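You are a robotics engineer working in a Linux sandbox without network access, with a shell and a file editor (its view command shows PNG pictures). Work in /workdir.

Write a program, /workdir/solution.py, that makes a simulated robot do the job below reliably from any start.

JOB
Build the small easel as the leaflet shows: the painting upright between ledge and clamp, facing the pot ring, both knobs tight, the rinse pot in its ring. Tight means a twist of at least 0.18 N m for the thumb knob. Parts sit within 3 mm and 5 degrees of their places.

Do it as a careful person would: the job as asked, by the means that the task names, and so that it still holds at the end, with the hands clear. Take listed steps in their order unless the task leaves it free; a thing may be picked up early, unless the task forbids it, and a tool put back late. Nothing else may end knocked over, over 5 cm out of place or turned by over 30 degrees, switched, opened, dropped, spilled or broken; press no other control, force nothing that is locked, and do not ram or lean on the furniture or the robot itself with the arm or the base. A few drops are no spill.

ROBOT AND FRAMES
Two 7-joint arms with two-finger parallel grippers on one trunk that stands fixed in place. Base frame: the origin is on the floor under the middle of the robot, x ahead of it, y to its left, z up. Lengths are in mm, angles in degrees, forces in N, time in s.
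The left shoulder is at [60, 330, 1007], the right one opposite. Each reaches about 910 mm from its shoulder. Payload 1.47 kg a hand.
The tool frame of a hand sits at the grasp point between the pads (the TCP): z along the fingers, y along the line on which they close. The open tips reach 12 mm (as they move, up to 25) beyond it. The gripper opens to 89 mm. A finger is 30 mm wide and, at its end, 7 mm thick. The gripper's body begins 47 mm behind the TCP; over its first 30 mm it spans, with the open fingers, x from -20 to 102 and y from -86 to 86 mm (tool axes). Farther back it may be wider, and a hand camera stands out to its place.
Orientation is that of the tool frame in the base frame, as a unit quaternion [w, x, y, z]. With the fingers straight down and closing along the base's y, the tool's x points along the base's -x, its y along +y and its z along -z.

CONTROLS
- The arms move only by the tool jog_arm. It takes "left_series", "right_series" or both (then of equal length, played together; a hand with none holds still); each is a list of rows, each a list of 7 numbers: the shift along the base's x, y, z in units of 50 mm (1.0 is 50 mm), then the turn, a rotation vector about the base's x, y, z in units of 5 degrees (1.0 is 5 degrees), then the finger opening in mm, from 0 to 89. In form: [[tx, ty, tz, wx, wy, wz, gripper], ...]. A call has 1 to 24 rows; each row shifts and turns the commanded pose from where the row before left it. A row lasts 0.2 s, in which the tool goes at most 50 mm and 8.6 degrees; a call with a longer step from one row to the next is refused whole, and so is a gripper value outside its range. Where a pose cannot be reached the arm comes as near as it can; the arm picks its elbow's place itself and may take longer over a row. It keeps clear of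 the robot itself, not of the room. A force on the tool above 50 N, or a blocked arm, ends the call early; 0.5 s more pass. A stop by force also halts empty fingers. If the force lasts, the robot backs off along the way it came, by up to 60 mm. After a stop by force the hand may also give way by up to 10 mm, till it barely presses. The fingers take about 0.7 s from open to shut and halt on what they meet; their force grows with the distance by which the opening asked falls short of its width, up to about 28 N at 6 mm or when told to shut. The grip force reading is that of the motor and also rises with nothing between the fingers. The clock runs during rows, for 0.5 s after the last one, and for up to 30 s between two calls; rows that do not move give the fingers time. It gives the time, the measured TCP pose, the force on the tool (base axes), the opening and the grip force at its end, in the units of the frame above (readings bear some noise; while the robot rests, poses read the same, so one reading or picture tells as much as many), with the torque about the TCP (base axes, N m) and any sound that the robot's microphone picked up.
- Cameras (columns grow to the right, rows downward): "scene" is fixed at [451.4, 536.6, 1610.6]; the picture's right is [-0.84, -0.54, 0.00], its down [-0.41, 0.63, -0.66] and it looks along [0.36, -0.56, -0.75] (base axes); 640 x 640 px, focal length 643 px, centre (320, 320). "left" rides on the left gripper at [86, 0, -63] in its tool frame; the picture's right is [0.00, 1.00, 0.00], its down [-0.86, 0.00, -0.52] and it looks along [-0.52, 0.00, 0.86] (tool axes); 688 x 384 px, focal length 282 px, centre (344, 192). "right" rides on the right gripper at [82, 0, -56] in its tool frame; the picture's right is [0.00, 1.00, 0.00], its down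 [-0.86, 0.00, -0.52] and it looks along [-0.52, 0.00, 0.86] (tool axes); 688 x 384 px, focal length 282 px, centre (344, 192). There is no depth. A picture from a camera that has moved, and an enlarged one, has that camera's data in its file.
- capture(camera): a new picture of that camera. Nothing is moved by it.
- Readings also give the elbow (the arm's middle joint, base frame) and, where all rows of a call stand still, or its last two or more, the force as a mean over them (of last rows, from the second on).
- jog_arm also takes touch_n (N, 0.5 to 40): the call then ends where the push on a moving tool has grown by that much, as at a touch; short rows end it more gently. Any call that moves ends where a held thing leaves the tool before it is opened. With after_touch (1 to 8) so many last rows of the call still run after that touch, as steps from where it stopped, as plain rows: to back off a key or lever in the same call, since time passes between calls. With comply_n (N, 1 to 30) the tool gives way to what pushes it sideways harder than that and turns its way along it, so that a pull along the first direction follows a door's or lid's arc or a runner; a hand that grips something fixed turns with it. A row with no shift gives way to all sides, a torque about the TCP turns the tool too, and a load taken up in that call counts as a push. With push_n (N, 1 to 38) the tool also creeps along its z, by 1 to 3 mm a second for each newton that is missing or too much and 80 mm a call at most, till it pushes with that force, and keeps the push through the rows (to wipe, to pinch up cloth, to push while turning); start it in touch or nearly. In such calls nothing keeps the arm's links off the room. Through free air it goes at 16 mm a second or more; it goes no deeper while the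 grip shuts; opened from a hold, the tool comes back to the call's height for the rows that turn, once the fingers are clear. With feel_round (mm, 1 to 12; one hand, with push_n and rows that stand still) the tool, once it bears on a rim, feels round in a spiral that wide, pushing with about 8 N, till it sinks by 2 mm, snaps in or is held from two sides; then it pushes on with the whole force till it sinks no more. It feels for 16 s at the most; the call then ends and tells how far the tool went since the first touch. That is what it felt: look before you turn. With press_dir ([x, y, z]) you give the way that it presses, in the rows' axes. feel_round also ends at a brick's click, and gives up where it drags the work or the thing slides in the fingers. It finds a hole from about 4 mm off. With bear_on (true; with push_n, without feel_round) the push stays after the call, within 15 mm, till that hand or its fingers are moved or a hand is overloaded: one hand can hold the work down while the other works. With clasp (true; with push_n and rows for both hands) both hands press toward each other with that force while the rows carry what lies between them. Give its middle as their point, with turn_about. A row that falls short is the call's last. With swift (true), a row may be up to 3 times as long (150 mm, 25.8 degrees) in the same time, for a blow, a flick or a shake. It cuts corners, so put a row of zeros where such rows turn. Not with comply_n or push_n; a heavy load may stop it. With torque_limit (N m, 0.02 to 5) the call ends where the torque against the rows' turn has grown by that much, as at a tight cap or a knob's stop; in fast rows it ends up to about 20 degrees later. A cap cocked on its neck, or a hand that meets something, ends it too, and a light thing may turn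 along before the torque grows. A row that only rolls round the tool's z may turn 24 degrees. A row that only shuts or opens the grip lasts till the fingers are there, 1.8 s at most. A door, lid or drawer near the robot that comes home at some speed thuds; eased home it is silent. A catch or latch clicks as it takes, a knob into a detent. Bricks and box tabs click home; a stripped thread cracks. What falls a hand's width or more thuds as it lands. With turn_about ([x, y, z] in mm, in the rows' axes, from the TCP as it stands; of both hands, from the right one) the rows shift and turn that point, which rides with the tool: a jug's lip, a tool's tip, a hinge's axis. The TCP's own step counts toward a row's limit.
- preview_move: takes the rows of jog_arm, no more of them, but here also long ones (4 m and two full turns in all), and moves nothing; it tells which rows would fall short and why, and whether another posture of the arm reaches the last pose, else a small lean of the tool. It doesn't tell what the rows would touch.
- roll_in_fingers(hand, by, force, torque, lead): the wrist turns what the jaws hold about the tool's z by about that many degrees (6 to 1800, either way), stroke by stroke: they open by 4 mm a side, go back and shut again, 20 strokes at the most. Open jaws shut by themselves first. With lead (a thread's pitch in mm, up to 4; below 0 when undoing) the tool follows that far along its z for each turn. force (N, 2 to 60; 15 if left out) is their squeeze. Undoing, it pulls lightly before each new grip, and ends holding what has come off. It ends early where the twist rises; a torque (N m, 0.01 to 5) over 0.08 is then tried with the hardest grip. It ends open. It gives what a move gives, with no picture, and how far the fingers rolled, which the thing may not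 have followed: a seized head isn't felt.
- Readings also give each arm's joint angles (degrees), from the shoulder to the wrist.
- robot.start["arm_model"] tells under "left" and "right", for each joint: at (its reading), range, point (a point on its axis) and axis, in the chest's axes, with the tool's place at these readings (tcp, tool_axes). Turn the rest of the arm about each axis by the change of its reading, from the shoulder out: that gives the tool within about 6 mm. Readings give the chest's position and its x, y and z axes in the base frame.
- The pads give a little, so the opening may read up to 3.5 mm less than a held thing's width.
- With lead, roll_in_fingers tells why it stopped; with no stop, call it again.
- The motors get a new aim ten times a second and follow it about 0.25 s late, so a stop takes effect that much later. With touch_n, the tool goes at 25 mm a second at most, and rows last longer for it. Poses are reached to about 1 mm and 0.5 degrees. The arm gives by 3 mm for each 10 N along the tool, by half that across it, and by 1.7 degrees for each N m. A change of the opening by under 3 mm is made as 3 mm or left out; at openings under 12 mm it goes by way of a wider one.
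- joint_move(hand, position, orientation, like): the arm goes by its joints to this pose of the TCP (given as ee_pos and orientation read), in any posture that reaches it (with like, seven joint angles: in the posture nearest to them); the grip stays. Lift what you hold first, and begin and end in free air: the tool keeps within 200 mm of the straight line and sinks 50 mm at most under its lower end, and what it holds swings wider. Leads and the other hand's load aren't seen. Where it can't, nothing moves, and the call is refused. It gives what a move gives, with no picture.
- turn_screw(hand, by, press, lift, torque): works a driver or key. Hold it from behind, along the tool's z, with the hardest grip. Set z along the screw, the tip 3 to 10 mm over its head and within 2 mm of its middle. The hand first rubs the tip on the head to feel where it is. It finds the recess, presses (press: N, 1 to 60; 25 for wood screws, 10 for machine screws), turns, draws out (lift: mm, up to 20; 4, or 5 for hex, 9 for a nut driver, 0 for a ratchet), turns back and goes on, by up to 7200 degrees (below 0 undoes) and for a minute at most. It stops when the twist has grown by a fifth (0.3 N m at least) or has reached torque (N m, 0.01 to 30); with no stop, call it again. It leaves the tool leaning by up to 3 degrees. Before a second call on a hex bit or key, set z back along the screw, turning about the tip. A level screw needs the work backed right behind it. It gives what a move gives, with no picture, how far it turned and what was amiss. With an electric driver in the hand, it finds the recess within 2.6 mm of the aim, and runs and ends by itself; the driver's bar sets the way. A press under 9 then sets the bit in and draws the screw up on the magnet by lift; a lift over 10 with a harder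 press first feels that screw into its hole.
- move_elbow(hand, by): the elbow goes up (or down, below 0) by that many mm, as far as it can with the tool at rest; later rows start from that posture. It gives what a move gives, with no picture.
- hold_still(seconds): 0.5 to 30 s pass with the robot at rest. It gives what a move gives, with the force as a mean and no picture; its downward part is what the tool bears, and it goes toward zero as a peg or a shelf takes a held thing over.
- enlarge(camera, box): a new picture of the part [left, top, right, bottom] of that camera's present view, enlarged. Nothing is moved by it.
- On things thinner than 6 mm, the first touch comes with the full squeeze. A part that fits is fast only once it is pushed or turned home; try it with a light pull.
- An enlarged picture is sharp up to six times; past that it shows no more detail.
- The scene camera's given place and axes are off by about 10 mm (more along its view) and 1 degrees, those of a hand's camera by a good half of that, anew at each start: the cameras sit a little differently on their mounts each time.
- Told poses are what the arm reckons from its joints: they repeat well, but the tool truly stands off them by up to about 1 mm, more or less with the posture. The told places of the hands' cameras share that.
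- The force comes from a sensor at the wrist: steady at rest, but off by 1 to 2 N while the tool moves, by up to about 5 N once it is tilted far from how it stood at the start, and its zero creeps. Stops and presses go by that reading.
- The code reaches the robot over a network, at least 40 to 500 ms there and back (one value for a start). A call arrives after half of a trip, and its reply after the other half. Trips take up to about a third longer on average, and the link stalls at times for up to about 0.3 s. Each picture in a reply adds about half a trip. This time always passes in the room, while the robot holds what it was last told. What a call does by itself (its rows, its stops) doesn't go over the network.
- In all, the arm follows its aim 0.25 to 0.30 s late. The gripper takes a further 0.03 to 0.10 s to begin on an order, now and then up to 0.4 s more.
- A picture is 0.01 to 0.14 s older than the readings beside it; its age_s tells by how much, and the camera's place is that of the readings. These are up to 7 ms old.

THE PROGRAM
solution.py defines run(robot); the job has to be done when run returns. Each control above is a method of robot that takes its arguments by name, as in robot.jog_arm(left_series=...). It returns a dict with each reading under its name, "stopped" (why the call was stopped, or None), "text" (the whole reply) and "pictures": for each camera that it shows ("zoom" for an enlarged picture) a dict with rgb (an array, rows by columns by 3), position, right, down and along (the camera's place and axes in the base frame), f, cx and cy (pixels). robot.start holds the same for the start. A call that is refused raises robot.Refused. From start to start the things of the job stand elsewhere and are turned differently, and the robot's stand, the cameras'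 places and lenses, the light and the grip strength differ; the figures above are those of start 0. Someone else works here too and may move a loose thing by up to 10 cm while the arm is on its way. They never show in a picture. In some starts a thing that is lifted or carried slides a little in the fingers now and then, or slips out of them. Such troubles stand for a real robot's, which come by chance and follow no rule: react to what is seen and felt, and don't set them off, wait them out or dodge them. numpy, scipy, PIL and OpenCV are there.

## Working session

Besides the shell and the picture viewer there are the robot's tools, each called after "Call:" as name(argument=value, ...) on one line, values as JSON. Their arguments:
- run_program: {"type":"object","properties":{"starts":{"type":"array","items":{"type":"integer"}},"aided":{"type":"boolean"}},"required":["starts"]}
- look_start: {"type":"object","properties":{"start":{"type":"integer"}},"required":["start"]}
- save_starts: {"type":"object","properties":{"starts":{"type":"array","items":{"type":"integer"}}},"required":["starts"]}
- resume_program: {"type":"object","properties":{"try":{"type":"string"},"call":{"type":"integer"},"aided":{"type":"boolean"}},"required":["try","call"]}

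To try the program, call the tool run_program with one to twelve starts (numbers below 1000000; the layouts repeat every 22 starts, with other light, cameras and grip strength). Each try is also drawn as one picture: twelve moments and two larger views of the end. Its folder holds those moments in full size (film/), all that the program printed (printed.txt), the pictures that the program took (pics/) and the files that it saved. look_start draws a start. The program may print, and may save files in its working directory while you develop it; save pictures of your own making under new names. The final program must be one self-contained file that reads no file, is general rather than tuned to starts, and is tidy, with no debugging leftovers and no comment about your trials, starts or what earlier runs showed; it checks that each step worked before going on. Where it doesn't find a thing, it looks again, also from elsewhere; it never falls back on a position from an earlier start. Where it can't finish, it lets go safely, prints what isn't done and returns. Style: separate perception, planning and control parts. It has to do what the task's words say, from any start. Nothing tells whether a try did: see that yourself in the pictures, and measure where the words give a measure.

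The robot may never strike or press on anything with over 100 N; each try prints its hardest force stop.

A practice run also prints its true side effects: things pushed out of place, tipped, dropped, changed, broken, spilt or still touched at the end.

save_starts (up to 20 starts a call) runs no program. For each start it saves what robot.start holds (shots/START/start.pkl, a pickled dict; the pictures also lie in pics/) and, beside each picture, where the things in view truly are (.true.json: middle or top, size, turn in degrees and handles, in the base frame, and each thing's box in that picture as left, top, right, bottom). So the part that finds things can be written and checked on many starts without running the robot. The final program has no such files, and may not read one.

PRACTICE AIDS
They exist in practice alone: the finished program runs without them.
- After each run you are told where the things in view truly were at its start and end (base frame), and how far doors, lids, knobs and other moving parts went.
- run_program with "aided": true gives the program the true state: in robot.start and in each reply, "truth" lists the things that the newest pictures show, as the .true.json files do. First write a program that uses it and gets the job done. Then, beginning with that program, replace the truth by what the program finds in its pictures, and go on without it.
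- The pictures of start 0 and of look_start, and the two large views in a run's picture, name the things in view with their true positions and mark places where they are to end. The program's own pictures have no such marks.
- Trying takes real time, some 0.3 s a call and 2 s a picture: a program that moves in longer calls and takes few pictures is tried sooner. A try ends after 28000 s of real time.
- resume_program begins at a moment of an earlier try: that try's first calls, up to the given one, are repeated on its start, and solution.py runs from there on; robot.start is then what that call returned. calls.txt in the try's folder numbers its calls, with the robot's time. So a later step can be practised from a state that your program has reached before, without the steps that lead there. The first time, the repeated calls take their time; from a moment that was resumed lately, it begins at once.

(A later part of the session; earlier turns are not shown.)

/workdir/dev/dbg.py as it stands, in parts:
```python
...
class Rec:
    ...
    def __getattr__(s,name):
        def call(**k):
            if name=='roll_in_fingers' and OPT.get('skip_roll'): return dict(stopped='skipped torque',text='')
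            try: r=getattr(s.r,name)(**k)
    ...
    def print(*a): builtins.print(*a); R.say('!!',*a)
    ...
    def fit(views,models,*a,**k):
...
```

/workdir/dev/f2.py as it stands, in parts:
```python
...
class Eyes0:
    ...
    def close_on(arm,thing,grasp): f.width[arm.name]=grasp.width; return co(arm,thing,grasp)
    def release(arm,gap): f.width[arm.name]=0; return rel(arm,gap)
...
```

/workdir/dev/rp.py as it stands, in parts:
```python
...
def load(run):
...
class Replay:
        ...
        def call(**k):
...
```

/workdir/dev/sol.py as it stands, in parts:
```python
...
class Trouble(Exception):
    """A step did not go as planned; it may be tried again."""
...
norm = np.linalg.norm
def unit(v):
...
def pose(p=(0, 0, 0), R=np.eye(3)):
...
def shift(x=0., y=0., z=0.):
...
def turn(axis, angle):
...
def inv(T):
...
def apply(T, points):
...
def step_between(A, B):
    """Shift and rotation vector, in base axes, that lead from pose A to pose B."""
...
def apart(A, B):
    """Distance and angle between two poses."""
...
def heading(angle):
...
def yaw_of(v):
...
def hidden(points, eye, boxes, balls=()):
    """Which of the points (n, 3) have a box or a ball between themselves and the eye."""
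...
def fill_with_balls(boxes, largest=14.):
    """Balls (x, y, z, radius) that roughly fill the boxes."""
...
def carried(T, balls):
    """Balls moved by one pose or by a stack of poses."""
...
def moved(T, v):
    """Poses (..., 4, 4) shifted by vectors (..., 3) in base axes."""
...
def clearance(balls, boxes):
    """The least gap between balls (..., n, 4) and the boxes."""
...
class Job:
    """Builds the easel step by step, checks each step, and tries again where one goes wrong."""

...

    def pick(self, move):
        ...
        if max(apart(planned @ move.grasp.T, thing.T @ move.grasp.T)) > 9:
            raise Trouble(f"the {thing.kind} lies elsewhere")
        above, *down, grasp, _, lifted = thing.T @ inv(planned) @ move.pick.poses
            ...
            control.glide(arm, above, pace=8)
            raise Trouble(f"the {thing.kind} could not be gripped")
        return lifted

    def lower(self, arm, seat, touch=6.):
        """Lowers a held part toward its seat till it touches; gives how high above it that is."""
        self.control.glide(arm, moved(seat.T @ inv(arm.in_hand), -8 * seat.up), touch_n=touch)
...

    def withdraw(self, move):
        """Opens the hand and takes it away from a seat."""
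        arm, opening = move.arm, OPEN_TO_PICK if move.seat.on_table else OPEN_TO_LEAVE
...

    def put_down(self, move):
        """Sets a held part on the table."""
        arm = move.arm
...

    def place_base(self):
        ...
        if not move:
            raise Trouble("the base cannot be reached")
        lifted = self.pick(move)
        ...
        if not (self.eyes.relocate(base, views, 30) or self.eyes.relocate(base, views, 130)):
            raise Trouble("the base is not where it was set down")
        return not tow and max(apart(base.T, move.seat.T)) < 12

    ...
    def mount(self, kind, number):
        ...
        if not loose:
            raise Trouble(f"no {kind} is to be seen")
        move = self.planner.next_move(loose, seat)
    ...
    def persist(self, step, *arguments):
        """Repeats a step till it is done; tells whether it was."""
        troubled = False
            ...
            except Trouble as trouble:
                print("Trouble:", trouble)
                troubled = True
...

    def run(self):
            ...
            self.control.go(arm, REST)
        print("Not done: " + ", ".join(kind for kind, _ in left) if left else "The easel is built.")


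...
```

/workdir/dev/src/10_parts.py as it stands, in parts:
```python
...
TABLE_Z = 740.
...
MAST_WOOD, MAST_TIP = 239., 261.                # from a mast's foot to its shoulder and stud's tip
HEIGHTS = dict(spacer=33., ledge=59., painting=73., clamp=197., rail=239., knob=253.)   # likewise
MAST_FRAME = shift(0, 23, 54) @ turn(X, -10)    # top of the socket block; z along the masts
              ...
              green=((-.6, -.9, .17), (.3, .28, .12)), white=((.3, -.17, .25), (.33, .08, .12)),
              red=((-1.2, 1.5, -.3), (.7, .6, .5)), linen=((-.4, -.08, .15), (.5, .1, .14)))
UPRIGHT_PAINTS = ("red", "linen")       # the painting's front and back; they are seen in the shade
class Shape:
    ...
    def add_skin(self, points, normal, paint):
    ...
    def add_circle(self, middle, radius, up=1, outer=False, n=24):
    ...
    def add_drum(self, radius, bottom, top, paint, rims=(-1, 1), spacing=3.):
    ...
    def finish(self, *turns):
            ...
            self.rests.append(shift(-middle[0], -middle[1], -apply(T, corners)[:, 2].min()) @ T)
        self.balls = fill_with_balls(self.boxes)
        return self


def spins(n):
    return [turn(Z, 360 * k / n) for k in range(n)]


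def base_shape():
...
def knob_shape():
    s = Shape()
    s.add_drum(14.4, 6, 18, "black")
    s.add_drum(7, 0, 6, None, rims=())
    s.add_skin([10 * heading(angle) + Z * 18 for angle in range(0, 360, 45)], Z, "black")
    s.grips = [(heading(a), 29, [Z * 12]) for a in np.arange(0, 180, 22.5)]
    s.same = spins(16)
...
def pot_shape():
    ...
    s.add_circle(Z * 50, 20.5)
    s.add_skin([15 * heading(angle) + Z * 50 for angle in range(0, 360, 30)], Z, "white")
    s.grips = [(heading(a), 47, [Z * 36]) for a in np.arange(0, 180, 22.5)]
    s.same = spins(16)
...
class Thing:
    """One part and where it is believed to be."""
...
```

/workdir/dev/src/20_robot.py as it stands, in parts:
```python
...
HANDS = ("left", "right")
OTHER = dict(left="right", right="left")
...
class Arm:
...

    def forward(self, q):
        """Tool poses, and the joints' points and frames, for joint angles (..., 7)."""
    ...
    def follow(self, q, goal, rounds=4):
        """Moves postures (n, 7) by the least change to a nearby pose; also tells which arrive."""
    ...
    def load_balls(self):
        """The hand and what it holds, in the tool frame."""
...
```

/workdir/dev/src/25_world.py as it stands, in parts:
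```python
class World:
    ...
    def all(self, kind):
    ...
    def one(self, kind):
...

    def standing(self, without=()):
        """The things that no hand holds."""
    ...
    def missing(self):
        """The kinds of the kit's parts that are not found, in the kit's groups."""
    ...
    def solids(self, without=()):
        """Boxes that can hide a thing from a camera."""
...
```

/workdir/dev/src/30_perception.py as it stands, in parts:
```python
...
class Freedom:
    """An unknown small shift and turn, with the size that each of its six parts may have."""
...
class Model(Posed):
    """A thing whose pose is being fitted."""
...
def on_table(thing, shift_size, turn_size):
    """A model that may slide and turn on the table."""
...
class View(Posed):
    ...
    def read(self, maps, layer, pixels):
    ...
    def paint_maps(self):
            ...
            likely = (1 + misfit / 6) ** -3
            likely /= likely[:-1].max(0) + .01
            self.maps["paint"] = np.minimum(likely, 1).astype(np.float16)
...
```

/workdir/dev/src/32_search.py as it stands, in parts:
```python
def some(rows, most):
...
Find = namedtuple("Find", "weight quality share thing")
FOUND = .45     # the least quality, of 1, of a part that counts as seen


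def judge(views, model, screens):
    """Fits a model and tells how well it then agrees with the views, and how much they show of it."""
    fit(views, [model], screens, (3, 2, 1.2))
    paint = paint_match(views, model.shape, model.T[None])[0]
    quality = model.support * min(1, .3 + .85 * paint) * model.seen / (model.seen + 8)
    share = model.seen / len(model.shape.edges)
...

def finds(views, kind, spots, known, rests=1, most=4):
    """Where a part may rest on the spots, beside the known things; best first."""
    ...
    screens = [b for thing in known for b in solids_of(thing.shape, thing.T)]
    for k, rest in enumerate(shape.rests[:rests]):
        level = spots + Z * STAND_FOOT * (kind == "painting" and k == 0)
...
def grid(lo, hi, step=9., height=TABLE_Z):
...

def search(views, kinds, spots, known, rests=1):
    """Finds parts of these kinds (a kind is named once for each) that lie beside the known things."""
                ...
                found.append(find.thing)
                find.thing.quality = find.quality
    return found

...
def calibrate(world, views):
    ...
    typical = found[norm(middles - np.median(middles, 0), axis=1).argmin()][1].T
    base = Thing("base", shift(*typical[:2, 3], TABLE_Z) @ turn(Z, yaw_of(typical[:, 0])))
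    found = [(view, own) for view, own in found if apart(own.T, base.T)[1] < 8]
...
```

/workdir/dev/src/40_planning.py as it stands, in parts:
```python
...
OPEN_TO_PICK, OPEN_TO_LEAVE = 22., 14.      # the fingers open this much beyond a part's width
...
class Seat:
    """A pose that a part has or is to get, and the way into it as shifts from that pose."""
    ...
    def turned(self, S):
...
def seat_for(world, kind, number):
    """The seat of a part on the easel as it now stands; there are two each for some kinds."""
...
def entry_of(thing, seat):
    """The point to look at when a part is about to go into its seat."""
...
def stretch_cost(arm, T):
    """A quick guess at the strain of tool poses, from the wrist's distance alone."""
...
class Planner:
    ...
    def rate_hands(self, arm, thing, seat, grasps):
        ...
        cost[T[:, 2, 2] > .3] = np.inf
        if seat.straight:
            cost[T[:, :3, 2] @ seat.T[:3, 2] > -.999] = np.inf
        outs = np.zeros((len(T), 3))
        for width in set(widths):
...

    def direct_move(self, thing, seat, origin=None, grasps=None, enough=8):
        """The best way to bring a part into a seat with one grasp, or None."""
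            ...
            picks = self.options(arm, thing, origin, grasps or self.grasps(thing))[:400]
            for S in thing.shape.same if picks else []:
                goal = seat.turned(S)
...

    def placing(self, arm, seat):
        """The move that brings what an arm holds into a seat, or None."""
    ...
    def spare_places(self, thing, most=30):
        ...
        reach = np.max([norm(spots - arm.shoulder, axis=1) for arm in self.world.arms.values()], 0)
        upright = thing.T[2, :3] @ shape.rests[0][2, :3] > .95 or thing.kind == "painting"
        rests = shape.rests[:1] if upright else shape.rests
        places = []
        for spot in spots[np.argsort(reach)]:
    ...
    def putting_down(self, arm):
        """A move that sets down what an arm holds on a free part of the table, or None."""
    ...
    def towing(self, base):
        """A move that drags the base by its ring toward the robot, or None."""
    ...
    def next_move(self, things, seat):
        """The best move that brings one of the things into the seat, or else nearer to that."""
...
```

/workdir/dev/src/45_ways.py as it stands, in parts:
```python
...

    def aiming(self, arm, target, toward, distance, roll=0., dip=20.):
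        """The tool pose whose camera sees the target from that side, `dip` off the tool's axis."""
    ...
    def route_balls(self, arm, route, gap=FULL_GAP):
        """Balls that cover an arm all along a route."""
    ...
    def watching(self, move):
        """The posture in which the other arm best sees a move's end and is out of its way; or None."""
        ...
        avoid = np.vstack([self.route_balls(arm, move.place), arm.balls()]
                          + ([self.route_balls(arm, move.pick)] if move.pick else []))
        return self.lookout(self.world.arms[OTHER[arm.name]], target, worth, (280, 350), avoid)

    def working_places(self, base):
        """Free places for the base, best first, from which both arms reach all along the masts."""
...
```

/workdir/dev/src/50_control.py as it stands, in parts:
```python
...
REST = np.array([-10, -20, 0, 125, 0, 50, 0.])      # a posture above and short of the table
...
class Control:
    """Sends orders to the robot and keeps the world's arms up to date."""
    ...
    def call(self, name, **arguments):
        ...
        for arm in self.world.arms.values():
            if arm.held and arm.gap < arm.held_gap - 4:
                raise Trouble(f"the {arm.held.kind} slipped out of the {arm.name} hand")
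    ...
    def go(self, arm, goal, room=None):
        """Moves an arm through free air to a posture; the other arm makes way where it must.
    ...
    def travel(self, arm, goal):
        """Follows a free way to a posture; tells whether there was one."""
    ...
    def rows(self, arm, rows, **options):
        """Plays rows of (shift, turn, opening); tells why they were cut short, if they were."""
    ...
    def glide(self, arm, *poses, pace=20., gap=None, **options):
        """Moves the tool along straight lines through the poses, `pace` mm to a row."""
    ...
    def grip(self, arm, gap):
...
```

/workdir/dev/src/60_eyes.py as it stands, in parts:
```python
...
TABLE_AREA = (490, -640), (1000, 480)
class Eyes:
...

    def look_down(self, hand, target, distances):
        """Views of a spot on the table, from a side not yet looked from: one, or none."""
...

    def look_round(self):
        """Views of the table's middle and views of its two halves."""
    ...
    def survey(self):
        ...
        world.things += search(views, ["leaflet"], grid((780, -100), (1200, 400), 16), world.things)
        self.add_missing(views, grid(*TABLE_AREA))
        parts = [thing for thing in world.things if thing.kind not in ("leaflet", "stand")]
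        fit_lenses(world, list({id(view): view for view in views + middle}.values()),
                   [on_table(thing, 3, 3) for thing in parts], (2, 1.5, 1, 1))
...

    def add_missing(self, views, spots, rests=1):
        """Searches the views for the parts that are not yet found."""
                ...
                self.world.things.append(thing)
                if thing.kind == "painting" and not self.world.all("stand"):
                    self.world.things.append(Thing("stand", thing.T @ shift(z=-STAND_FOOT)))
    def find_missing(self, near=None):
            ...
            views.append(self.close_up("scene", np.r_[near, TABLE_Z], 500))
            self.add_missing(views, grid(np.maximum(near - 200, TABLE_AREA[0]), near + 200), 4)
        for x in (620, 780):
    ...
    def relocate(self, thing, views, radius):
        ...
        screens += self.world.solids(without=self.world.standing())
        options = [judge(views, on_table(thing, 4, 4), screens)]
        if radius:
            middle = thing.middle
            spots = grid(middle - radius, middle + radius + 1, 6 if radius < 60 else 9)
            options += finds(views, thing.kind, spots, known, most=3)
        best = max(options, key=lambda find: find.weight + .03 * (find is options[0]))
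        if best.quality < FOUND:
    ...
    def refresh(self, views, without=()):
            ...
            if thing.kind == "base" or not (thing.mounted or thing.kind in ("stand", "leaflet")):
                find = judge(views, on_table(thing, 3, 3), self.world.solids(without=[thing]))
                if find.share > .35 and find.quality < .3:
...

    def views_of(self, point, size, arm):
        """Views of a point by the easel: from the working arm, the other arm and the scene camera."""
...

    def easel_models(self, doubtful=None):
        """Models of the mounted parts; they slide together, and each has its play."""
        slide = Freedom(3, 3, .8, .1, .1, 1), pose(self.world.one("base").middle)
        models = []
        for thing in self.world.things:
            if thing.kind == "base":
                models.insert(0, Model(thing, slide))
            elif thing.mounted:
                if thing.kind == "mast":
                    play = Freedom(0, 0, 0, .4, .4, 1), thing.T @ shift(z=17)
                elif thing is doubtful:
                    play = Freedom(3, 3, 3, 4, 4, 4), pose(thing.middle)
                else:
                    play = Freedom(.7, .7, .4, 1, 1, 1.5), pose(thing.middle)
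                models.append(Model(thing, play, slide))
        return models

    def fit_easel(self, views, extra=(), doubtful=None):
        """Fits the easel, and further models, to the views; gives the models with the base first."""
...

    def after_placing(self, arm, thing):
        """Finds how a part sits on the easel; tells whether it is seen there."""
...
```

View /workdir/runs/014_start7/film.png

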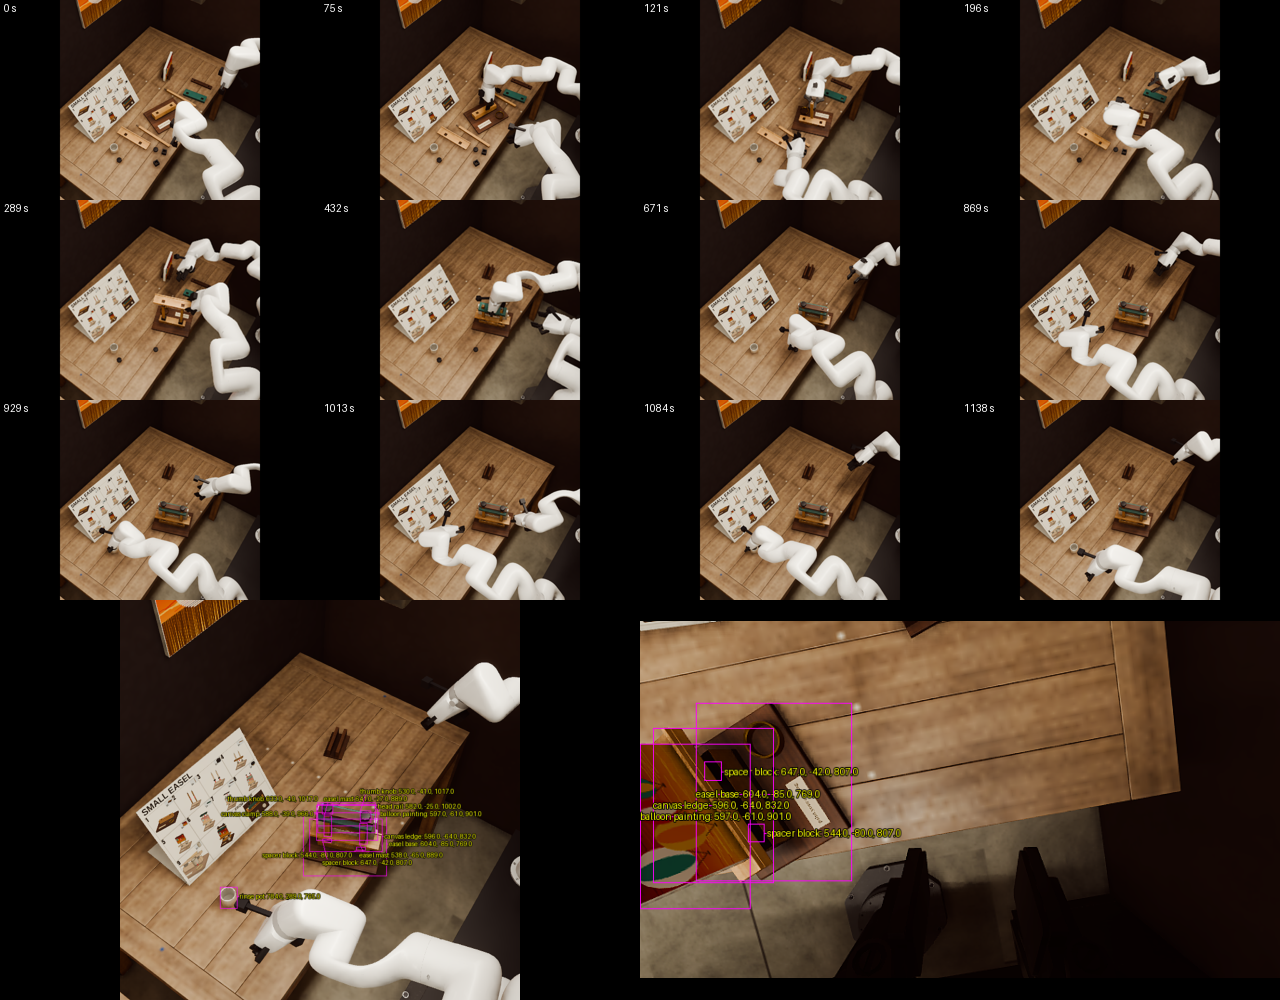

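```bash
cd /workdir/dev; export OMP_NUM_THREADS=1 OPENBLAS_NUM_THREADS=1; cp -r src src_014; python3 - <<'E'
def sub(f,*pairs):
    s=open(f).read()
    for a,b in zip(pairs[::2],pairs[1::2]):
        assert s.count(a)==1,(f,a,s.count(a)); s=s.replace(a,b)
    open(f,'w').write(s)
sub('src/10_parts.py',
"spacer=33., ledge=59., painting=73., clamp=197.,","spacer=34., ledge=60., painting=74., clamp=198.,",
"linen=((-.4, -.08, .15), (.5, .1, .14)))","linen=((-.4, -.08, .15), (.5, .1, .14)),\n              brass=((0, -.05, -.4), (.5, .12, .7)))",
"""    s.add_drum(14.4, 6, 18, "black")
    s.add_drum(7, 0, 6, None, rims=())
    s.add_skin([10 * heading(angle) + Z * 18 for angle in range(0, 360, 45)], Z, "black")
""","""    s.add_drum(14.4, 5, 18, "black")
    s.add_drum(9, 0, 5, None, rims=(-1,))
    s.add_circle(0 * Z, 3, -1, n=6)
    round_about = np.array([heading(angle) for angle in range(0, 360, 45)])
    s.add_skin(np.vstack([10 * round_about, 5 * round_about[::2]]) + Z * 18, Z, "black")
    s.add_skin(12 * round_about + Z * 5, -Z, "black")
    s.add_skin(6 * round_about[::2], -Z, "brass")
""",
"""    s.add_skin([15 * heading(angle) + Z * 50 for angle in range(0, 360, 30)], Z, "white")
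""","""    round_about = np.array([heading(angle) for angle in range(0, 360, 30)])
    s.add_skin(np.vstack([22 * round_about, 15 * round_about[::2]]) + Z * 50, Z, "white")
    s.add_skin(15 * round_about, -Z, "white")
""",
"""        self.balls = fill_with_balls(self.boxes)
        return self
""","""        self.balls = fill_with_balls(self.boxes)
        return self

    def rest_like(self, T):
        \"\"\"The number of the way of lying that is nearest to the pose T.\"\"\"
        return int(np.argmax([max((T @ S)[2, :3] @ rest[2, :3] for S in self.same)
                              for rest in self.rests]))
""")
sub('src/25_world.py',
"""    def standing(self""","""    def seated(self, kind, number):
        return next((thing for thing in self.all(kind) if thing.place == number), None)

    def standing(self""")
sub('src/30_perception.py',"likely /= likely[:-1].max(0) + .01","likely /= likely[:-2].max(0) + .01      # linen and brass rule no other paint out")
sub('src/32_search.py',
'''def judge(views, model, screens):
    """Fits a model and tells how well it then agrees with the views, and how much they show of it."""
''','''def judge(views, model, screens, trust=.3):
    """Fits a model and tells how well it then agrees with the views, and how much they show of it.

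    `trust` is what its edges count for where its colours are wrong, as they are in a shadow.
    """
''',
"min(1, .3 + .85 * paint)","min(1, trust + .85 * paint)",
"def finds(views, kind, spots, known, rests=1, most=4):","def finds(views, kind, spots, known, rests=USUAL_WAY, most=4):",
"for k, rest in enumerate(shape.rests[:rests]):","for k, rest in list(enumerate(shape.rests))[rests]:",
"def search(views, kinds, spots, known, rests=1):","def search(views, kinds, spots, known, rests=USUAL_WAY):",
"FOUND = .45 ","USUAL_WAY, ANY_WAY = slice(1), slice(None)      # which of a part's ways of lying are tried\nFOUND = .45 ",
"                find.thing.quality = find.quality\n","")
sub('src/40_planning.py',
"""        if seat.straight:
            cost[T[:, :3, 2] @ seat.T[:3, 2] > -.999] = np.inf
""","""        if seat.straight:   # turned so that the wrist has half a turn of screwing before it
            away = unit(seat.T[:3, 3] - arm.shoulder)
            cost[(T[:, :3, 2] @ seat.T[:3, 2] > -.999) | (T[:, :3, 1] @ away < .5)] = np.inf
""",
"def direct_move(self, thing, seat, origin=None, grasps=None, enough=8):","def direct_move(self, thing, seat, origin=None, grasps=None, turns=None, enough=8):",
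"for S in thing.shape.same if picks else []:","for S in (turns or thing.shape.same) if picks else []:",
"""    def placing(self, arm, seat):""",'''    def adjusting(self, thing, seat):
        """The move that takes hold of a mounted part and sets it right in its seat, or None."""
        lifted = [seat.up * 3]
        return self.direct_move(thing, Seat(seat.T, lifted, False, seat.straight),
                                Seat(thing.T, lifted, False), turns=[np.eye(4)])

    def placing(self, arm, seat):''',
"""        upright = thing.T[2, :3] @ shape.rests[0][2, :3] > .95 or thing.kind == "painting"
        rests = shape.rests[:1] if upright else shape.rests
""","""        rests = shape.rests[ANY_WAY if shape.rest_like(thing.T) and thing.kind != "painting" else USUAL_WAY]
""")
sub('src/45_ways.py',
"""    def aiming(self""",'''    def escape(self, arm):
        """The shift that best takes a hand away from what is close round it, or None if it is free."""
        boxes, balls, back = self.world.boxes(), arm.load_balls(), -arm.T[:3, 2]
        if clearance(carried(arm.T, balls), boxes) > 15:
            return None

        def worth(v):
            poses = moved(arm.T, np.outer((.2, .45, .7, 1), v))
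            gaps = clearance(carried(poses, balls), boxes)
            return gaps[-1] + 10 * np.minimum(gaps, 0).sum() - min(stretch_cost(arm, poses[-1]), 200)
        return max(60 * unit([back, back + Z, Z, unit(back * [1, 1, 0]) + Z / 2]), key=worth)

    def aiming(self''',
"""                          + ([self.route_balls(arm, move.pick)] if move.pick else []))
""","""                          + ([self.route_balls(arm, move.pick)] if move.pick else [])
                          + ([np.r_[apply(T, Z * -95), 115]] if seat.straight else []))
""")
s=open('src/60_eyes.py').read()
a=s.index("    def look_down("); b=s.index("    def look_round(")
s=s[:a]+'''    def move_to_see(self, hand, points, distances, elevations, without=()):
        """Brings a hand's camera where it sees the points from a new side; tells whether it could."""
        arm, target = self.world.arms[hand], points.mean(0)
        boxes, balls = self.world.solids(without), self.world.arms[OTHER[hand]].balls()
        steepness = np.sin(np.radians(np.median(elevations)))

        def worth(C):
            novelty = min([apart(C, E)[1] + apart(C, E)[0] / 8 for E in self.used[hand][-4:]] + [60])
            return (novelty / 20 - 4 * abs(unit(C[:3, 3] - target)[2] - steepness)
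                    - 4 * hidden(points, C[:3, 3], boxes, balls).mean())
        q = self.planner.lookout(arm, target, worth, distances, balls, elevations)
        if q is None or not self.control.travel(arm, q):
            return False
        self.used[hand].append(arm.T @ arm.lens)
        return True

    def look_down(self, hand, spot, distances):
        """Views of a spot on the table: one, or none."""
        points = grid(np.subtract(spot, 60), np.add(spot, 61), 30, TABLE_Z + 10)
        return [self.whole(hand)] if self.move_to_see(hand, points, distances, (45, 60, 75)) else []

    def look_at(self, things, poses):
        """Views of parts on the easel that may have any of the poses."""
        points = np.vstack([apply(T, some(thing.shape.balls[:, :3], 8)) for thing, T in zip(things, poses)])
        middle, span = points.mean(0), max(norm(np.ptp(points, axis=0)) * 1.2, 160)
        views = [self.close_up(hand, middle, span) for hand in HANDS
                 if self.move_to_see(hand, points, (320, 390), (20, 35, 50), things)]
        return views + [self.close_up("scene", middle, span + 200)]

'''+s[b:]
open('src/60_eyes.py','w').write(s)
sub('src/60_eyes.py',
"def add_missing(self, views, spots, rests=1):","def add_missing(self, views, spots, rests=USUAL_WAY):",
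"near + 200), 4)","near + 200), ANY_WAY)",
"""                self.add_missing(views, grid(*TABLE_AREA))
                self.add_missing(views, grid(*TABLE_AREA, 12), 4)
""","""                self.add_missing(views, grid(*TABLE_AREA), ANY_WAY)
""",
"options = [judge(views, on_table(thing, 4, 4), screens)]\n        if radius:\n            middle = thing.middle\n            spots = grid(middle - radius, middle + radius + 1, 6 if radius < 60 else 9)\n            options += finds(views, thing.kind, spots, known, most=3)\n",
"middle, k = thing.middle, thing.shape.rest_like(thing.T)\n        spots = grid(middle - radius, middle + radius + 1, 6 if radius < 60 else 9)\n        options = [judge(views, on_table(thing, 4, 4), screens, .7)]\n        options += finds(views, thing.kind, spots, known, slice(k, k + 1), most=3)\n",
"find = judge(views, on_table(thing, 3, 3), self.world.solids(without=[thing]))","find = judge(views, on_table(thing, 3, 3), self.world.solids(without=[thing]), .7)",
"""    def views_of(self""",'''    def between_fingers(self, arm, thing):
        """Whether a part is still there now that the hand has come down on it."""
        model = on_table(thing, 2, 2)
        fit([self.whole(arm.name)], [model], self.world.solids(without=[thing]), (2, 1.2))
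        return model.support > .3 or model.seen < 15

    def views_of(self''',
'''    def easel_models(self, doubtful=None):
        """Models of the mounted parts; they slide together, and each has its play."""
        slide = Freedom(3, 3, .8, .1, .1, 1), pose(self.world.one("base").middle)
        models = []
        for thing in self.world.things:
            if thing.kind == "base":
                models.insert(0, Model(thing, slide))
            elif thing.mounted:
                if thing.kind == "mast":
                    play = Freedom(0, 0, 0, .4, .4, 1), thing.T @ shift(z=17)
                elif thing is doubtful:
                    play = Freedom(3, 3, 3, 4, 4, 4), pose(thing.middle)
                else:
                    play = Freedom(.7, .7, .4, 1, 1, 1.5), pose(thing.middle)
                models.append(Model(thing, play, slide))
        return models

    def fit_easel(self, views, extra=(), doubtful=None):''','''    def easel_models(self, doubtful):
        """Models of the mounted parts; they slide together, lean together, and each has its play."""
        base = self.world.one("base")
        slide = Freedom(3, 3, .8, .1, .1, 1), pose(base.middle)
        lean = Freedom(0, 0, 0, .3, .3, .5), base.T @ MAST_FRAME
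        models = [Model(base, slide)]
        for thing in self.world.things:
            if thing.kind == "mast":
                play = Freedom(0, 0, 0, .3, .3, 1), thing.T @ shift(z=17)
            elif thing in doubtful:
                play = Freedom(3, 3, 3, 4, 4, 4), pose(thing.middle)
            else:
                play = Freedom(.7, .7, .4, 1, 1, 1.5), pose(thing.middle)
            if thing.mounted and thing is not base:
                on_masts = thing.kind not in ("pot", "spacer", "ledge")
                models.append(Model(thing, play, *[lean] * on_masts, slide))
        return models

    def fit_easel(self, views, extra=(), doubtful=()):''')
s=open('src/60_eyes.py').read()
a=s.index("    def after_placing(")
s=s[:a]+'''    def examine(self, views, things):
        """Finds how parts sit on the easel; gives their models, which tell how well they are seen."""
        models = self.fit_easel(views, doubtful=things)
        for model in models:
            if model.support > FOUND or model.seen < 25 or model.thing not in things:
                model.thing.T = model.T
        return [model for model in models if model.thing in things]

    def after_placing(self, arm, thing):
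        """Finds how a part that a hand has just left sits; tells whether it is seen there."""
        own, = self.examine(self.views_of(thing.middle, max(120, 2.4 * thing.shape.radius), arm), [thing])
        return own.support > FOUND or own.seen < 25

    def find_on_easel(self, kind, number):
        """Looks for a lost part in its seat, or caught on the way down to it."""
        seat = seat_for(self.world, kind, number)
        thing, screens = Thing(kind, seat.T), self.world.solids()
        poses = moved(seat.T, np.outer(np.arange(0, norm(seat.way[-1]) - 8, 4), seat.up))
        views = self.look_at([thing] * 2, poses[[0, -1]])
        finds = []
        for T in poses:
            play = Freedom(1.5, 1.5, 2, 4, 4, 2), pose(apply(T, thing.shape.middle))
            finds.append(judge(views, Model(Thing(kind, T), play), screens, .7))
        best = max(finds, key=lambda find: find.quality)
        if best.quality > .58:
            best.thing.place = number
            self.world.things.append(best.thing)

    def last_look(self):
        """Finds how all parts sit; gives those that are in view and yet not seen in their places."""
        parts = [thing for thing in self.world.things if thing.mounted and thing.kind != "base"]
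        models = self.examine(self.look_at(parts, [thing.T for thing in parts]), parts)
        return [model.thing for model in models if model.support < .35 and model.seen > 60]
'''.replace("finds = []","options = []").replace("finds.append","options.append").replace("max(finds,","max(options,")
open('src/60_eyes.py','w').write(s)
E
cat > src/70_job.py <<'E'


# ======================================================================================
# The job
# ======================================================================================
STEPS = [("mast", 0), ("mast", 1), ("spacer", 0), ("spacer", 1), ("ledge", 0), ("painting", 0),
         ("clamp", 0), ("rail", 0), ("knob", 0), ("knob", 1), ("pot", 0)]
KNOB_TORQUE = .27       # N m
KNOB_TRAVEL = 1800      # a knob turns at least this far down its stud
ATTEMPTS = 8


class Job:
    """Builds the easel step by step, checks each step, and tries again where one goes wrong."""

    def __init__(self, robot):
        self.control = Control(robot)
        self.world, self.planner = self.control.world, self.control.planner
        self.eyes = Eyes(self.control)
        self.tight = set()      # the numbers of the knobs that are

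    def pick(self, move):
        """Takes hold of a part on the table; gives the pose to lift it to."""
        arm, thing, control = move.arm, move.thing, self.control
        opening = move.hook or move.grasp.width + OPEN_TO_PICK
        control.go(arm, move.pick.postures[0], self.planner.route_balls(arm, move.pick))
        control.grip(arm, opening)
        planned = thing.T
        self.eyes.before_pick(arm, thing)
        if max(apart(planned @ move.grasp.T, thing.T @ move.grasp.T)) > 9:
            raise Trouble(f"the {thing.kind} lies elsewhere")
        above, *down, grasp, _, lifted = thing.T @ inv(planned) @ move.pick.poses
        descent = down[:3] if move.hook else [down[0], grasp]
        control.glide(arm, *descent, touch_n=8)
        there = apart(arm.T, descent[-1])[0] < 4 and self.eyes.between_fingers(arm, thing)
        if there and move.hook:
            control.glide(arm, *down[3:], grasp, pace=4)
            thing.T = grasp @ inv(move.grasp.T)
        if not (there and control.close_on(arm, thing, move.grasp)):
            control.grip(arm, opening)
            if there and move.hook:     # lets the painting settle back with its stand
                control.glide(arm, *down[:1:-1], pace=4)
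                thing.T = planned
            control.glide(arm, above, pace=8)
            raise Trouble(f"the {thing.kind} could not be gripped")
        return lifted

    def lower(self, arm, seat, touch=6., pace=20.):
        """Lowers a held part toward its seat till it touches; gives how high above it that is."""
        self.control.glide(arm, moved(seat.T @ inv(arm.in_hand), -8 * seat.up), pace=pace, touch_n=touch)
        middle = arm.held.shape.middle
        return (apply(arm.held.T, middle) - apply(seat.T, middle)) @ seat.up

    def withdraw(self, move):
        """Opens the hand and takes it away from a seat."""
        arm, opening = move.arm, OPEN_TO_PICK if move.seat.on_table else OPEN_TO_LEAVE
        self.control.release(arm, move.grasp.width + opening)
        self.control.glide(arm, moved(arm.T, move.place.out), pace=12)

    def put_down(self, move):
        """Sets a held part on the table."""
        arm = move.arm
        self.control.go(arm, move.place.postures[0], self.planner.route_balls(arm, move.place))
        self.control.glide(arm, moved(move.seat.T @ inv(arm.in_hand), Z * 30), pace=10)
        self.lower(arm, move.seat)
        self.withdraw(move)
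        move.thing.T = move.seat.T

    def empty_hand(self, arm):
        """Sets what a hand holds on a free part of the table."""
        move = self.planner.putting_down(arm)
        if not move:
            raise Trouble(f"no room to put the {arm.held.kind} down")
        self.put_down(move)

    def place_base(self):
        """Sets the base where both arms reach all along the masts; tells whether it is there."""
        base = self.world.one("base")
        moves = (self.planner.direct_move(base, Seat(T)) for T in self.planner.working_places(base)[:40:8])
        carry = next(filter(None, moves), None)
        move = carry or self.planner.towing(base)
        if not move:
            raise Trouble("the base cannot be reached")
        lifted = self.pick(move)
        if carry:
            self.control.glide(move.arm, lifted, pace=8)
            self.put_down(move)
        else:
            self.control.glide(move.arm, move.place.poses[-3], pace=5)
            self.withdraw(move)
        base.T, base.place = flat(base.T), 0
        views = [self.eyes.whole(move.arm.name), self.eyes.whole("scene")]
        if not (self.eyes.relocate(base, views, 30) or self.eyes.relocate(base, views, 130)):
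            raise Trouble("the base is not where it was set down")
        return carry and max(apart(base.T, move.seat.T)) < 12

    def line_up(self, arm, seat_now):
        """Brings a held part exactly over its seat, which may have shifted; gives that seat."""
        for _ in range(3):
            self.eyes.before_placing(arm, entry_of(arm.held, seat_now()))
            seat = seat_now()
            above = moved(seat.T @ inv(arm.in_hand), seat.way[0])
            change = max(apart(arm.T, above))
            if change > 25:
                raise Trouble(f"the {arm.held.kind} is far from where it should be")
            self.control.glide(arm, above, pace=6)
            if change < 3.5:
                break
        return seat

    def feel_for_stud(self, arm, seat):
        """Sets a knob on its stud here and there till the stud enters it; tells whether it did."""
        def height_at(spot):
            aim = Seat(seat.T @ shift(*spot), seat.way)
            self.control.glide(arm, moved(arm.T, seat.up * 4),
                               moved(aim.T @ inv(arm.in_hand), seat.way[-1]), pace=4)
            return self.lower(arm, aim, touch=4, pace=1.5)
        on_tip = height_at(X * 3.5)
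        spots = grid((-2.5, -2.5), (2.6, 2.6), .25, 0)
        chance = np.exp(-(spots ** 2).sum(1) / 2)
        for _ in range(12):
            if height_at(spots[chance.argmax()]) < on_tip - 1.5:
                return True
            landed = apply(inv(seat.T), arm.held.T[:3, 3]) * [1, 1, 0]
            chance *= 1 - .8 * np.exp(-(norm(spots - landed, axis=1) / .7) ** 4)
        return False

    def insert(self, arm, seat_now):
        """Lines a held part up with its seat and lowers it home."""
        kind, control = arm.held.kind, self.control
        for attempt in range(4):
            seat = self.line_up(arm, seat_now)
            way = [moved(seat.T @ inv(arm.in_hand), v) for v in seat.way]
            control.glide(arm, way[-1], pace=6)
            home = self.feel_for_stud(arm, seat) if kind == "knob" else self.lower(arm, seat) < 5
            if not home and attempt > 1 and kind not in ("knob", "painting"):
                control.rows(arm, [np.zeros(7)] * 8, push_n=8, feel_round=4, press_dir=(-seat.up).tolist())
                home = self.lower(arm, seat, 10) < 5
            if home:
                return
            control.glide(arm, moved(arm.T, seat.up * 4), *way[::-1], pace=8)
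        raise Trouble(f"the {kind} does not go into its place")

    def tighten(self, arm, travel):
        """Screws a knob down; tells whether the twist rose, and not before it had turned that far."""
        arm.held = None
        for _ in range(6):
            reply = self.control.call("roll_in_fingers", hand=arm.name, by=1080, lead=1, torque=KNOB_TORQUE)
            travel -= reply["fingers rolled"]
            if reply["stopped"] and ("twist" not in reply["stopped"] or travel <= 0):
                return "twist" in reply["stopped"]
        return False

    def leave(self, move, number, travel=0):
        """Finishes a part that is down in its seat, lets go of it and looks how it sits."""
        arm, thing = move.arm, move.thing
        if thing.kind == "clamp":   # with its holes' front walls on the masts it cannot tip back
            self.control.glide(arm, moved(arm.T, thing.T[:3, 1] * 2.8), pace=1)
        if thing.kind == "knob" and self.tighten(arm, travel):
            self.tight.add(number)
        self.withdraw(move)
        thing.T, thing.place = seat_for(self.world, thing.kind, number).T, number
        if not self.eyes.after_placing(arm, thing):
            self.world.things.remove(thing)
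            raise Trouble(f"the {thing.kind} is not seen in its place")

    def bring(self, kind, number):
        """Brings a part into its seat, or nearer to that."""
        world, control = self.world, self.control
        seat, move = seat_for(world, kind, number), None
        for arm in world.arms.values():
            if arm.held:    # a painting is safer in the hand than on its edge
                move = self.planner.placing(arm, seat) if kind == "painting" else None
                move or self.empty_hand(arm)
        loose = [thing for thing in world.all(kind) if not thing.mounted]
        if not loose:
            raise Trouble(f"no {kind} is to be seen")
        move = move or self.planner.next_move(loose, seat)
        arm = move.arm
        if not move.seat.on_table:
            lookout = self.planner.watching(move)
            control.go(world.arms[OTHER[arm.name]], REST if lookout is None else lookout)
        if move.pick:
            control.glide(arm, self.pick(move), pace=10)
        if move.seat.on_table:
            return self.put_down(move)
        control.go(arm, move.place.postures[0], self.planner.route_balls(arm, move.place))
        self.insert(arm, lambda: seat_for(world, kind, number).turned(inv(seat.T) @ move.seat.T))
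        return self.leave(move, number, KNOB_TRAVEL)

    def adjust(self, thing):
        """Takes hold of a mounted part again and sets it right, if a hand can get at it."""
        number, control = thing.place, self.control
        move = self.planner.adjusting(thing, seat_for(self.world, thing.kind, number))
        if not move:
            return
        arm, lookout = move.arm, self.planner.watching(move)
        control.go(self.world.arms[OTHER[arm.name]], REST if lookout is None else lookout)
        control.grip(arm, move.grasp.width + OPEN_TO_LEAVE)
        control.go(arm, move.pick.postures[-1], self.planner.route_balls(arm, move.pick))
        control.glide(arm, thing.T @ move.grasp.T, touch_n=8)
        if not control.close_on(arm, thing, move.grasp):
            self.withdraw(move)
            self.world.things.remove(thing)
            raise Trouble(f"the {thing.kind} could not be gripped again")
        if thing.kind != "knob":
            control.glide(arm, moved(arm.T, move.seat.way[0]), pace=3)
            control.glide(arm, moved(move.seat.T @ inv(arm.in_hand), move.seat.way[0]), pace=5, touch_n=10)
            self.lower(arm, move.seat)
        self.leave(move, number)

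    def misfit(self, thing):
        """How far a mounted part is from being right, as a share of what is allowed."""
        seat, middle = seat_for(self.world, thing.kind, thing.place), pose(thing.shape.middle)
        off = step_between(np.eye(4), inv(seat.T @ middle) @ thing.T @ middle)
        if thing.kind in ("knob", "pot"):
            off[5] = 0
        if thing.kind == "knob" and thing.place not in self.tight:
            return np.inf
        return max(norm(off[:3]) / (5 if thing.kind == "mast" else 3), norm(off[3:]) / 5)

    def mount(self, kind, number):
        """Does one step of the leaflet, or a part of it; tells whether the next step can follow."""
        if not self.world.seated(kind, number):
            self.bring(kind, number)
        thing = self.world.seated(kind, number)
        for _ in range(2):
            if thing and self.misfit(thing) > .85:
                self.adjust(thing)
        return thing and self.misfit(thing) < 2

    def recover(self, kind=None, number=None):
        """After a trouble: gets the hands clear, and finds the parts that were lost."""
        near = None
        for arm in self.world.arms.values():
            thing = arm.held
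            if arm.lost_hold():
                self.control.release(arm, arm.held_gap + OPEN_TO_LEAVE)
                if thing.kind == "base":
                    thing.T, thing.place = flat(thing.T), 0
                else:
                    near = thing.middle
                    self.world.things.remove(thing)
            away = self.planner.escape(arm)
            if away is not None:
                self.control.glide(arm, moved(arm.T, away), touch_n=10)
            if arm.held and arm.held.kind == "base":
                self.empty_hand(arm)
                thing.place = 0
        if any(kind in kinds for kinds in self.world.missing()) and not self.world.seated(kind, number):
            self.tight.discard(number if kind == "knob" else None)
            self.eyes.find_on_easel(kind, number)
        self.eyes.find_missing(near)

    def persist(self, step, *arguments):
        """Repeats a step till it is done; tells whether it was."""
        troubled = False
        for _ in range(ATTEMPTS):
            try:
                if troubled:
                    self.recover(*arguments)
                troubled = False
                if step(*arguments):
                    return True
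            except Trouble as trouble:
                print("Trouble:", trouble)
                troubled = True
        return False

    def build(self):
        """Does the steps in their order, then checks them all; gives those that are not done."""
        if not self.persist(self.place_base):
            return STEPS
        for k, step in enumerate(STEPS):
            if not self.persist(self.mount, *step):
                return STEPS[k:]
        try:
            for thing in self.eyes.last_look():
                self.world.things.remove(thing)
        except Trouble as trouble:
            print("Trouble:", trouble)
        return [step for step in STEPS
                if not self.persist(self.mount, *step) or self.misfit(self.world.seated(*step)) > 1]

    def clear_hands(self):
        """Sets down whatever the hands still hold and takes them away from the work."""
        for arm in self.world.arms.values():
            if arm.held:
                self.empty_hand(arm)
        for arm in self.world.arms.values():
            self.control.go(arm, REST)
        return True

    def run(self):
        try:
            self.eyes.survey()
            left = self.build()
        except Trouble as trouble:
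            print("Trouble:", trouble)
            left = STEPS
        clear = self.persist(self.clear_hands)
        if left or not clear:
            print("Not done:", ", ".join([kind for kind, _ in left] + ["hands clear"] * (not clear)))
        else:
            print("The easel is built.")


def run(robot):
    Job(robot).run()
E
python3 - <<'E'
def sub(f,*pairs):
    s=open(f).read()
    for a,b in zip(pairs[::2],pairs[1::2]):
        assert s.count(a)==1,(f,a,s.count(a)); s=s.replace(a,b)
    open(f,'w').write(s)
sub('src/20_robot.py',"    def forward(self, q):",'''    def lost_hold(self):
        """Whether the fingers have shut past the width of what they held."""
        return self.held is not None and self.gap < self.held_gap - 4

    def forward(self, q):''')
sub('src/50_control.py',"if arm.held and arm.gap < arm.held_gap - 4:","if arm.lost_hold():")
sub('src/10_parts.py',"def spins(n):",'''def flat(T):
    """The pose on the table that is nearest to T."""
    return shift(*T[:2, 3], TABLE_Z) @ turn(Z, yaw_of(T[:, 0]))


def spins(n):''')
sub('src/32_search.py','Thing("base", shift(*typical[:2, 3], TABLE_Z) @ turn(Z, yaw_of(typical[:, 0])))','Thing("base", flat(typical))')
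E
./build.sh dbg.py; cat f2.py; python3 - <<'E'
from rp import *
rec=load('014_start0'); d=rec[0][331][2]; print({k:(v if k in('fingers rolled','strokes','stopped','heard') else '') for k,v in d.items()}); print(rec[0][333][2]['stopped'],rec[0][285][2].get('heard'),rec[0][285][2].get('fingers rolled'))
E
```

```text
2421 ../solution.py
# job logic on the kinematic fake, vision stubbed
import sys; from fake import *
import traceback
class Eyes0:
    def __init__(s,c,n): s.world=c.world; s.n=n
    def survey(s):
        s.world.things=world_of(s.n).things+[Thing('leaflet',shift(865,200,740)@turn(Z,-90))]; s.world.unseen=[]; s.world.one('base').place=0
    def __getattr__(s,k): return lambda *a,**kw: True
def main(n):
    f=Fake(n); f.roll_in_fingers=lambda **k: f.reply(stopped='torque'); j=Job(f); j.eyes=Eyes0(j.control,n); out=[]
    co=j.control.close_on; rel=j.control.release
    def close_on(arm,thing,grasp): f.width[arm.name]=grasp.width; return co(arm,thing,grasp)
    def release(arm,gap): f.width[arm.name]=0; return rel(arm,gap)
    j.control.close_on=close_on; j.control.release=release
    pk=j.pick
    def pick(m):
        out.append('%s%s%s:%s%.0f'%(m.thing.kind[:3],'>' if m.seat.on_table else '','^%.0f'%np.degrees(np.arccos(unit(m.pick.poses[-1][:3,3]-m.pick.poses[-3][:3,3])[2])) if m.hook else '',m.arm.name[0],m.cost)); return pk(m)
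    rl=j.planner.relay
    def relay(thing,seat):
        t=time.time(); m=rl(thing,seat); out.append('[relay %s %.0fs]'%(thing.kind,time.time()-t))
        if not m:
            P=j.planner; print('NO RELAY',n,thing.kind,thing.middle,j.world.one('base').T[:2,3],yaw_of(j.world.one('base').T[:,0]),{a.name:(len(P.options(a,thing,Seat(thing.T),P.grasps(thing))),len(P.options(a,thing,seat,P.grasps(thing)))) for a in j.world.arms.values()}); raise KeyError
        return m
    j.planner.relay=relay
    wy=j.planner.way
    def way(arm,goal,refused=()):
        t=time.time(); r=wy(arm,goal,refused)
        if r is None:
            print('NOWAY',n,arm.name,arm.held and arm.held.kind,arm.q,goal,arm.T[:3,3],arm.T[:3,2],arm.forward(goal)[0][:3,3],j.planner.room(arm,np.array([arm.q,goal])),'%.0fs'%(time.time()-t))
            pickle.dump((j.world,arm.name,goal),open(f'/tmp/noway{n}.pkl','wb'))
        return r
    j.planner.way=way
    j.pick=pick; t=time.time()
    try: j.run()
    except KeyError: pass
    except Exception: print(traceback.format_exc()[-900:])
    print(n,j.world.one('base').T[:2,3],round(yaw_of(j.world.one('base').T[:,0])),*out,'calls',f.n,'sim %.0f real %.0f'%(f.t,time.time()-t),flush=True)
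for n in map(int,sys.argv[1:]): main(n)
{'stopped': None, 'text': '', 'time': '', 'left_ee_pos': '', 'left_orientation': '', 'left_wrist_force': '', 'left_mean force': '', 'left_ft_torque': '', 'left_finger_gap': '', 'left_finger_force': '', 'left_joint angles': '', 'left_elbow': '', 'right_ee_pos': '', 'right_orientation': '', 'right_wrist_force': '', 'right_mean force': '', 'right_ft_torque': '', 'right_finger_gap': '', 'right_finger_force': '', 'right_joint angles': '', 'right_elbow': '', 'chest position': '', 'chest axes': '', 'fingers rolled': 930.0, 'strokes': 6, 'truth': '', 'pictures': ''}
the twist at the wrist rose to the torque asked for thud 30.0
```

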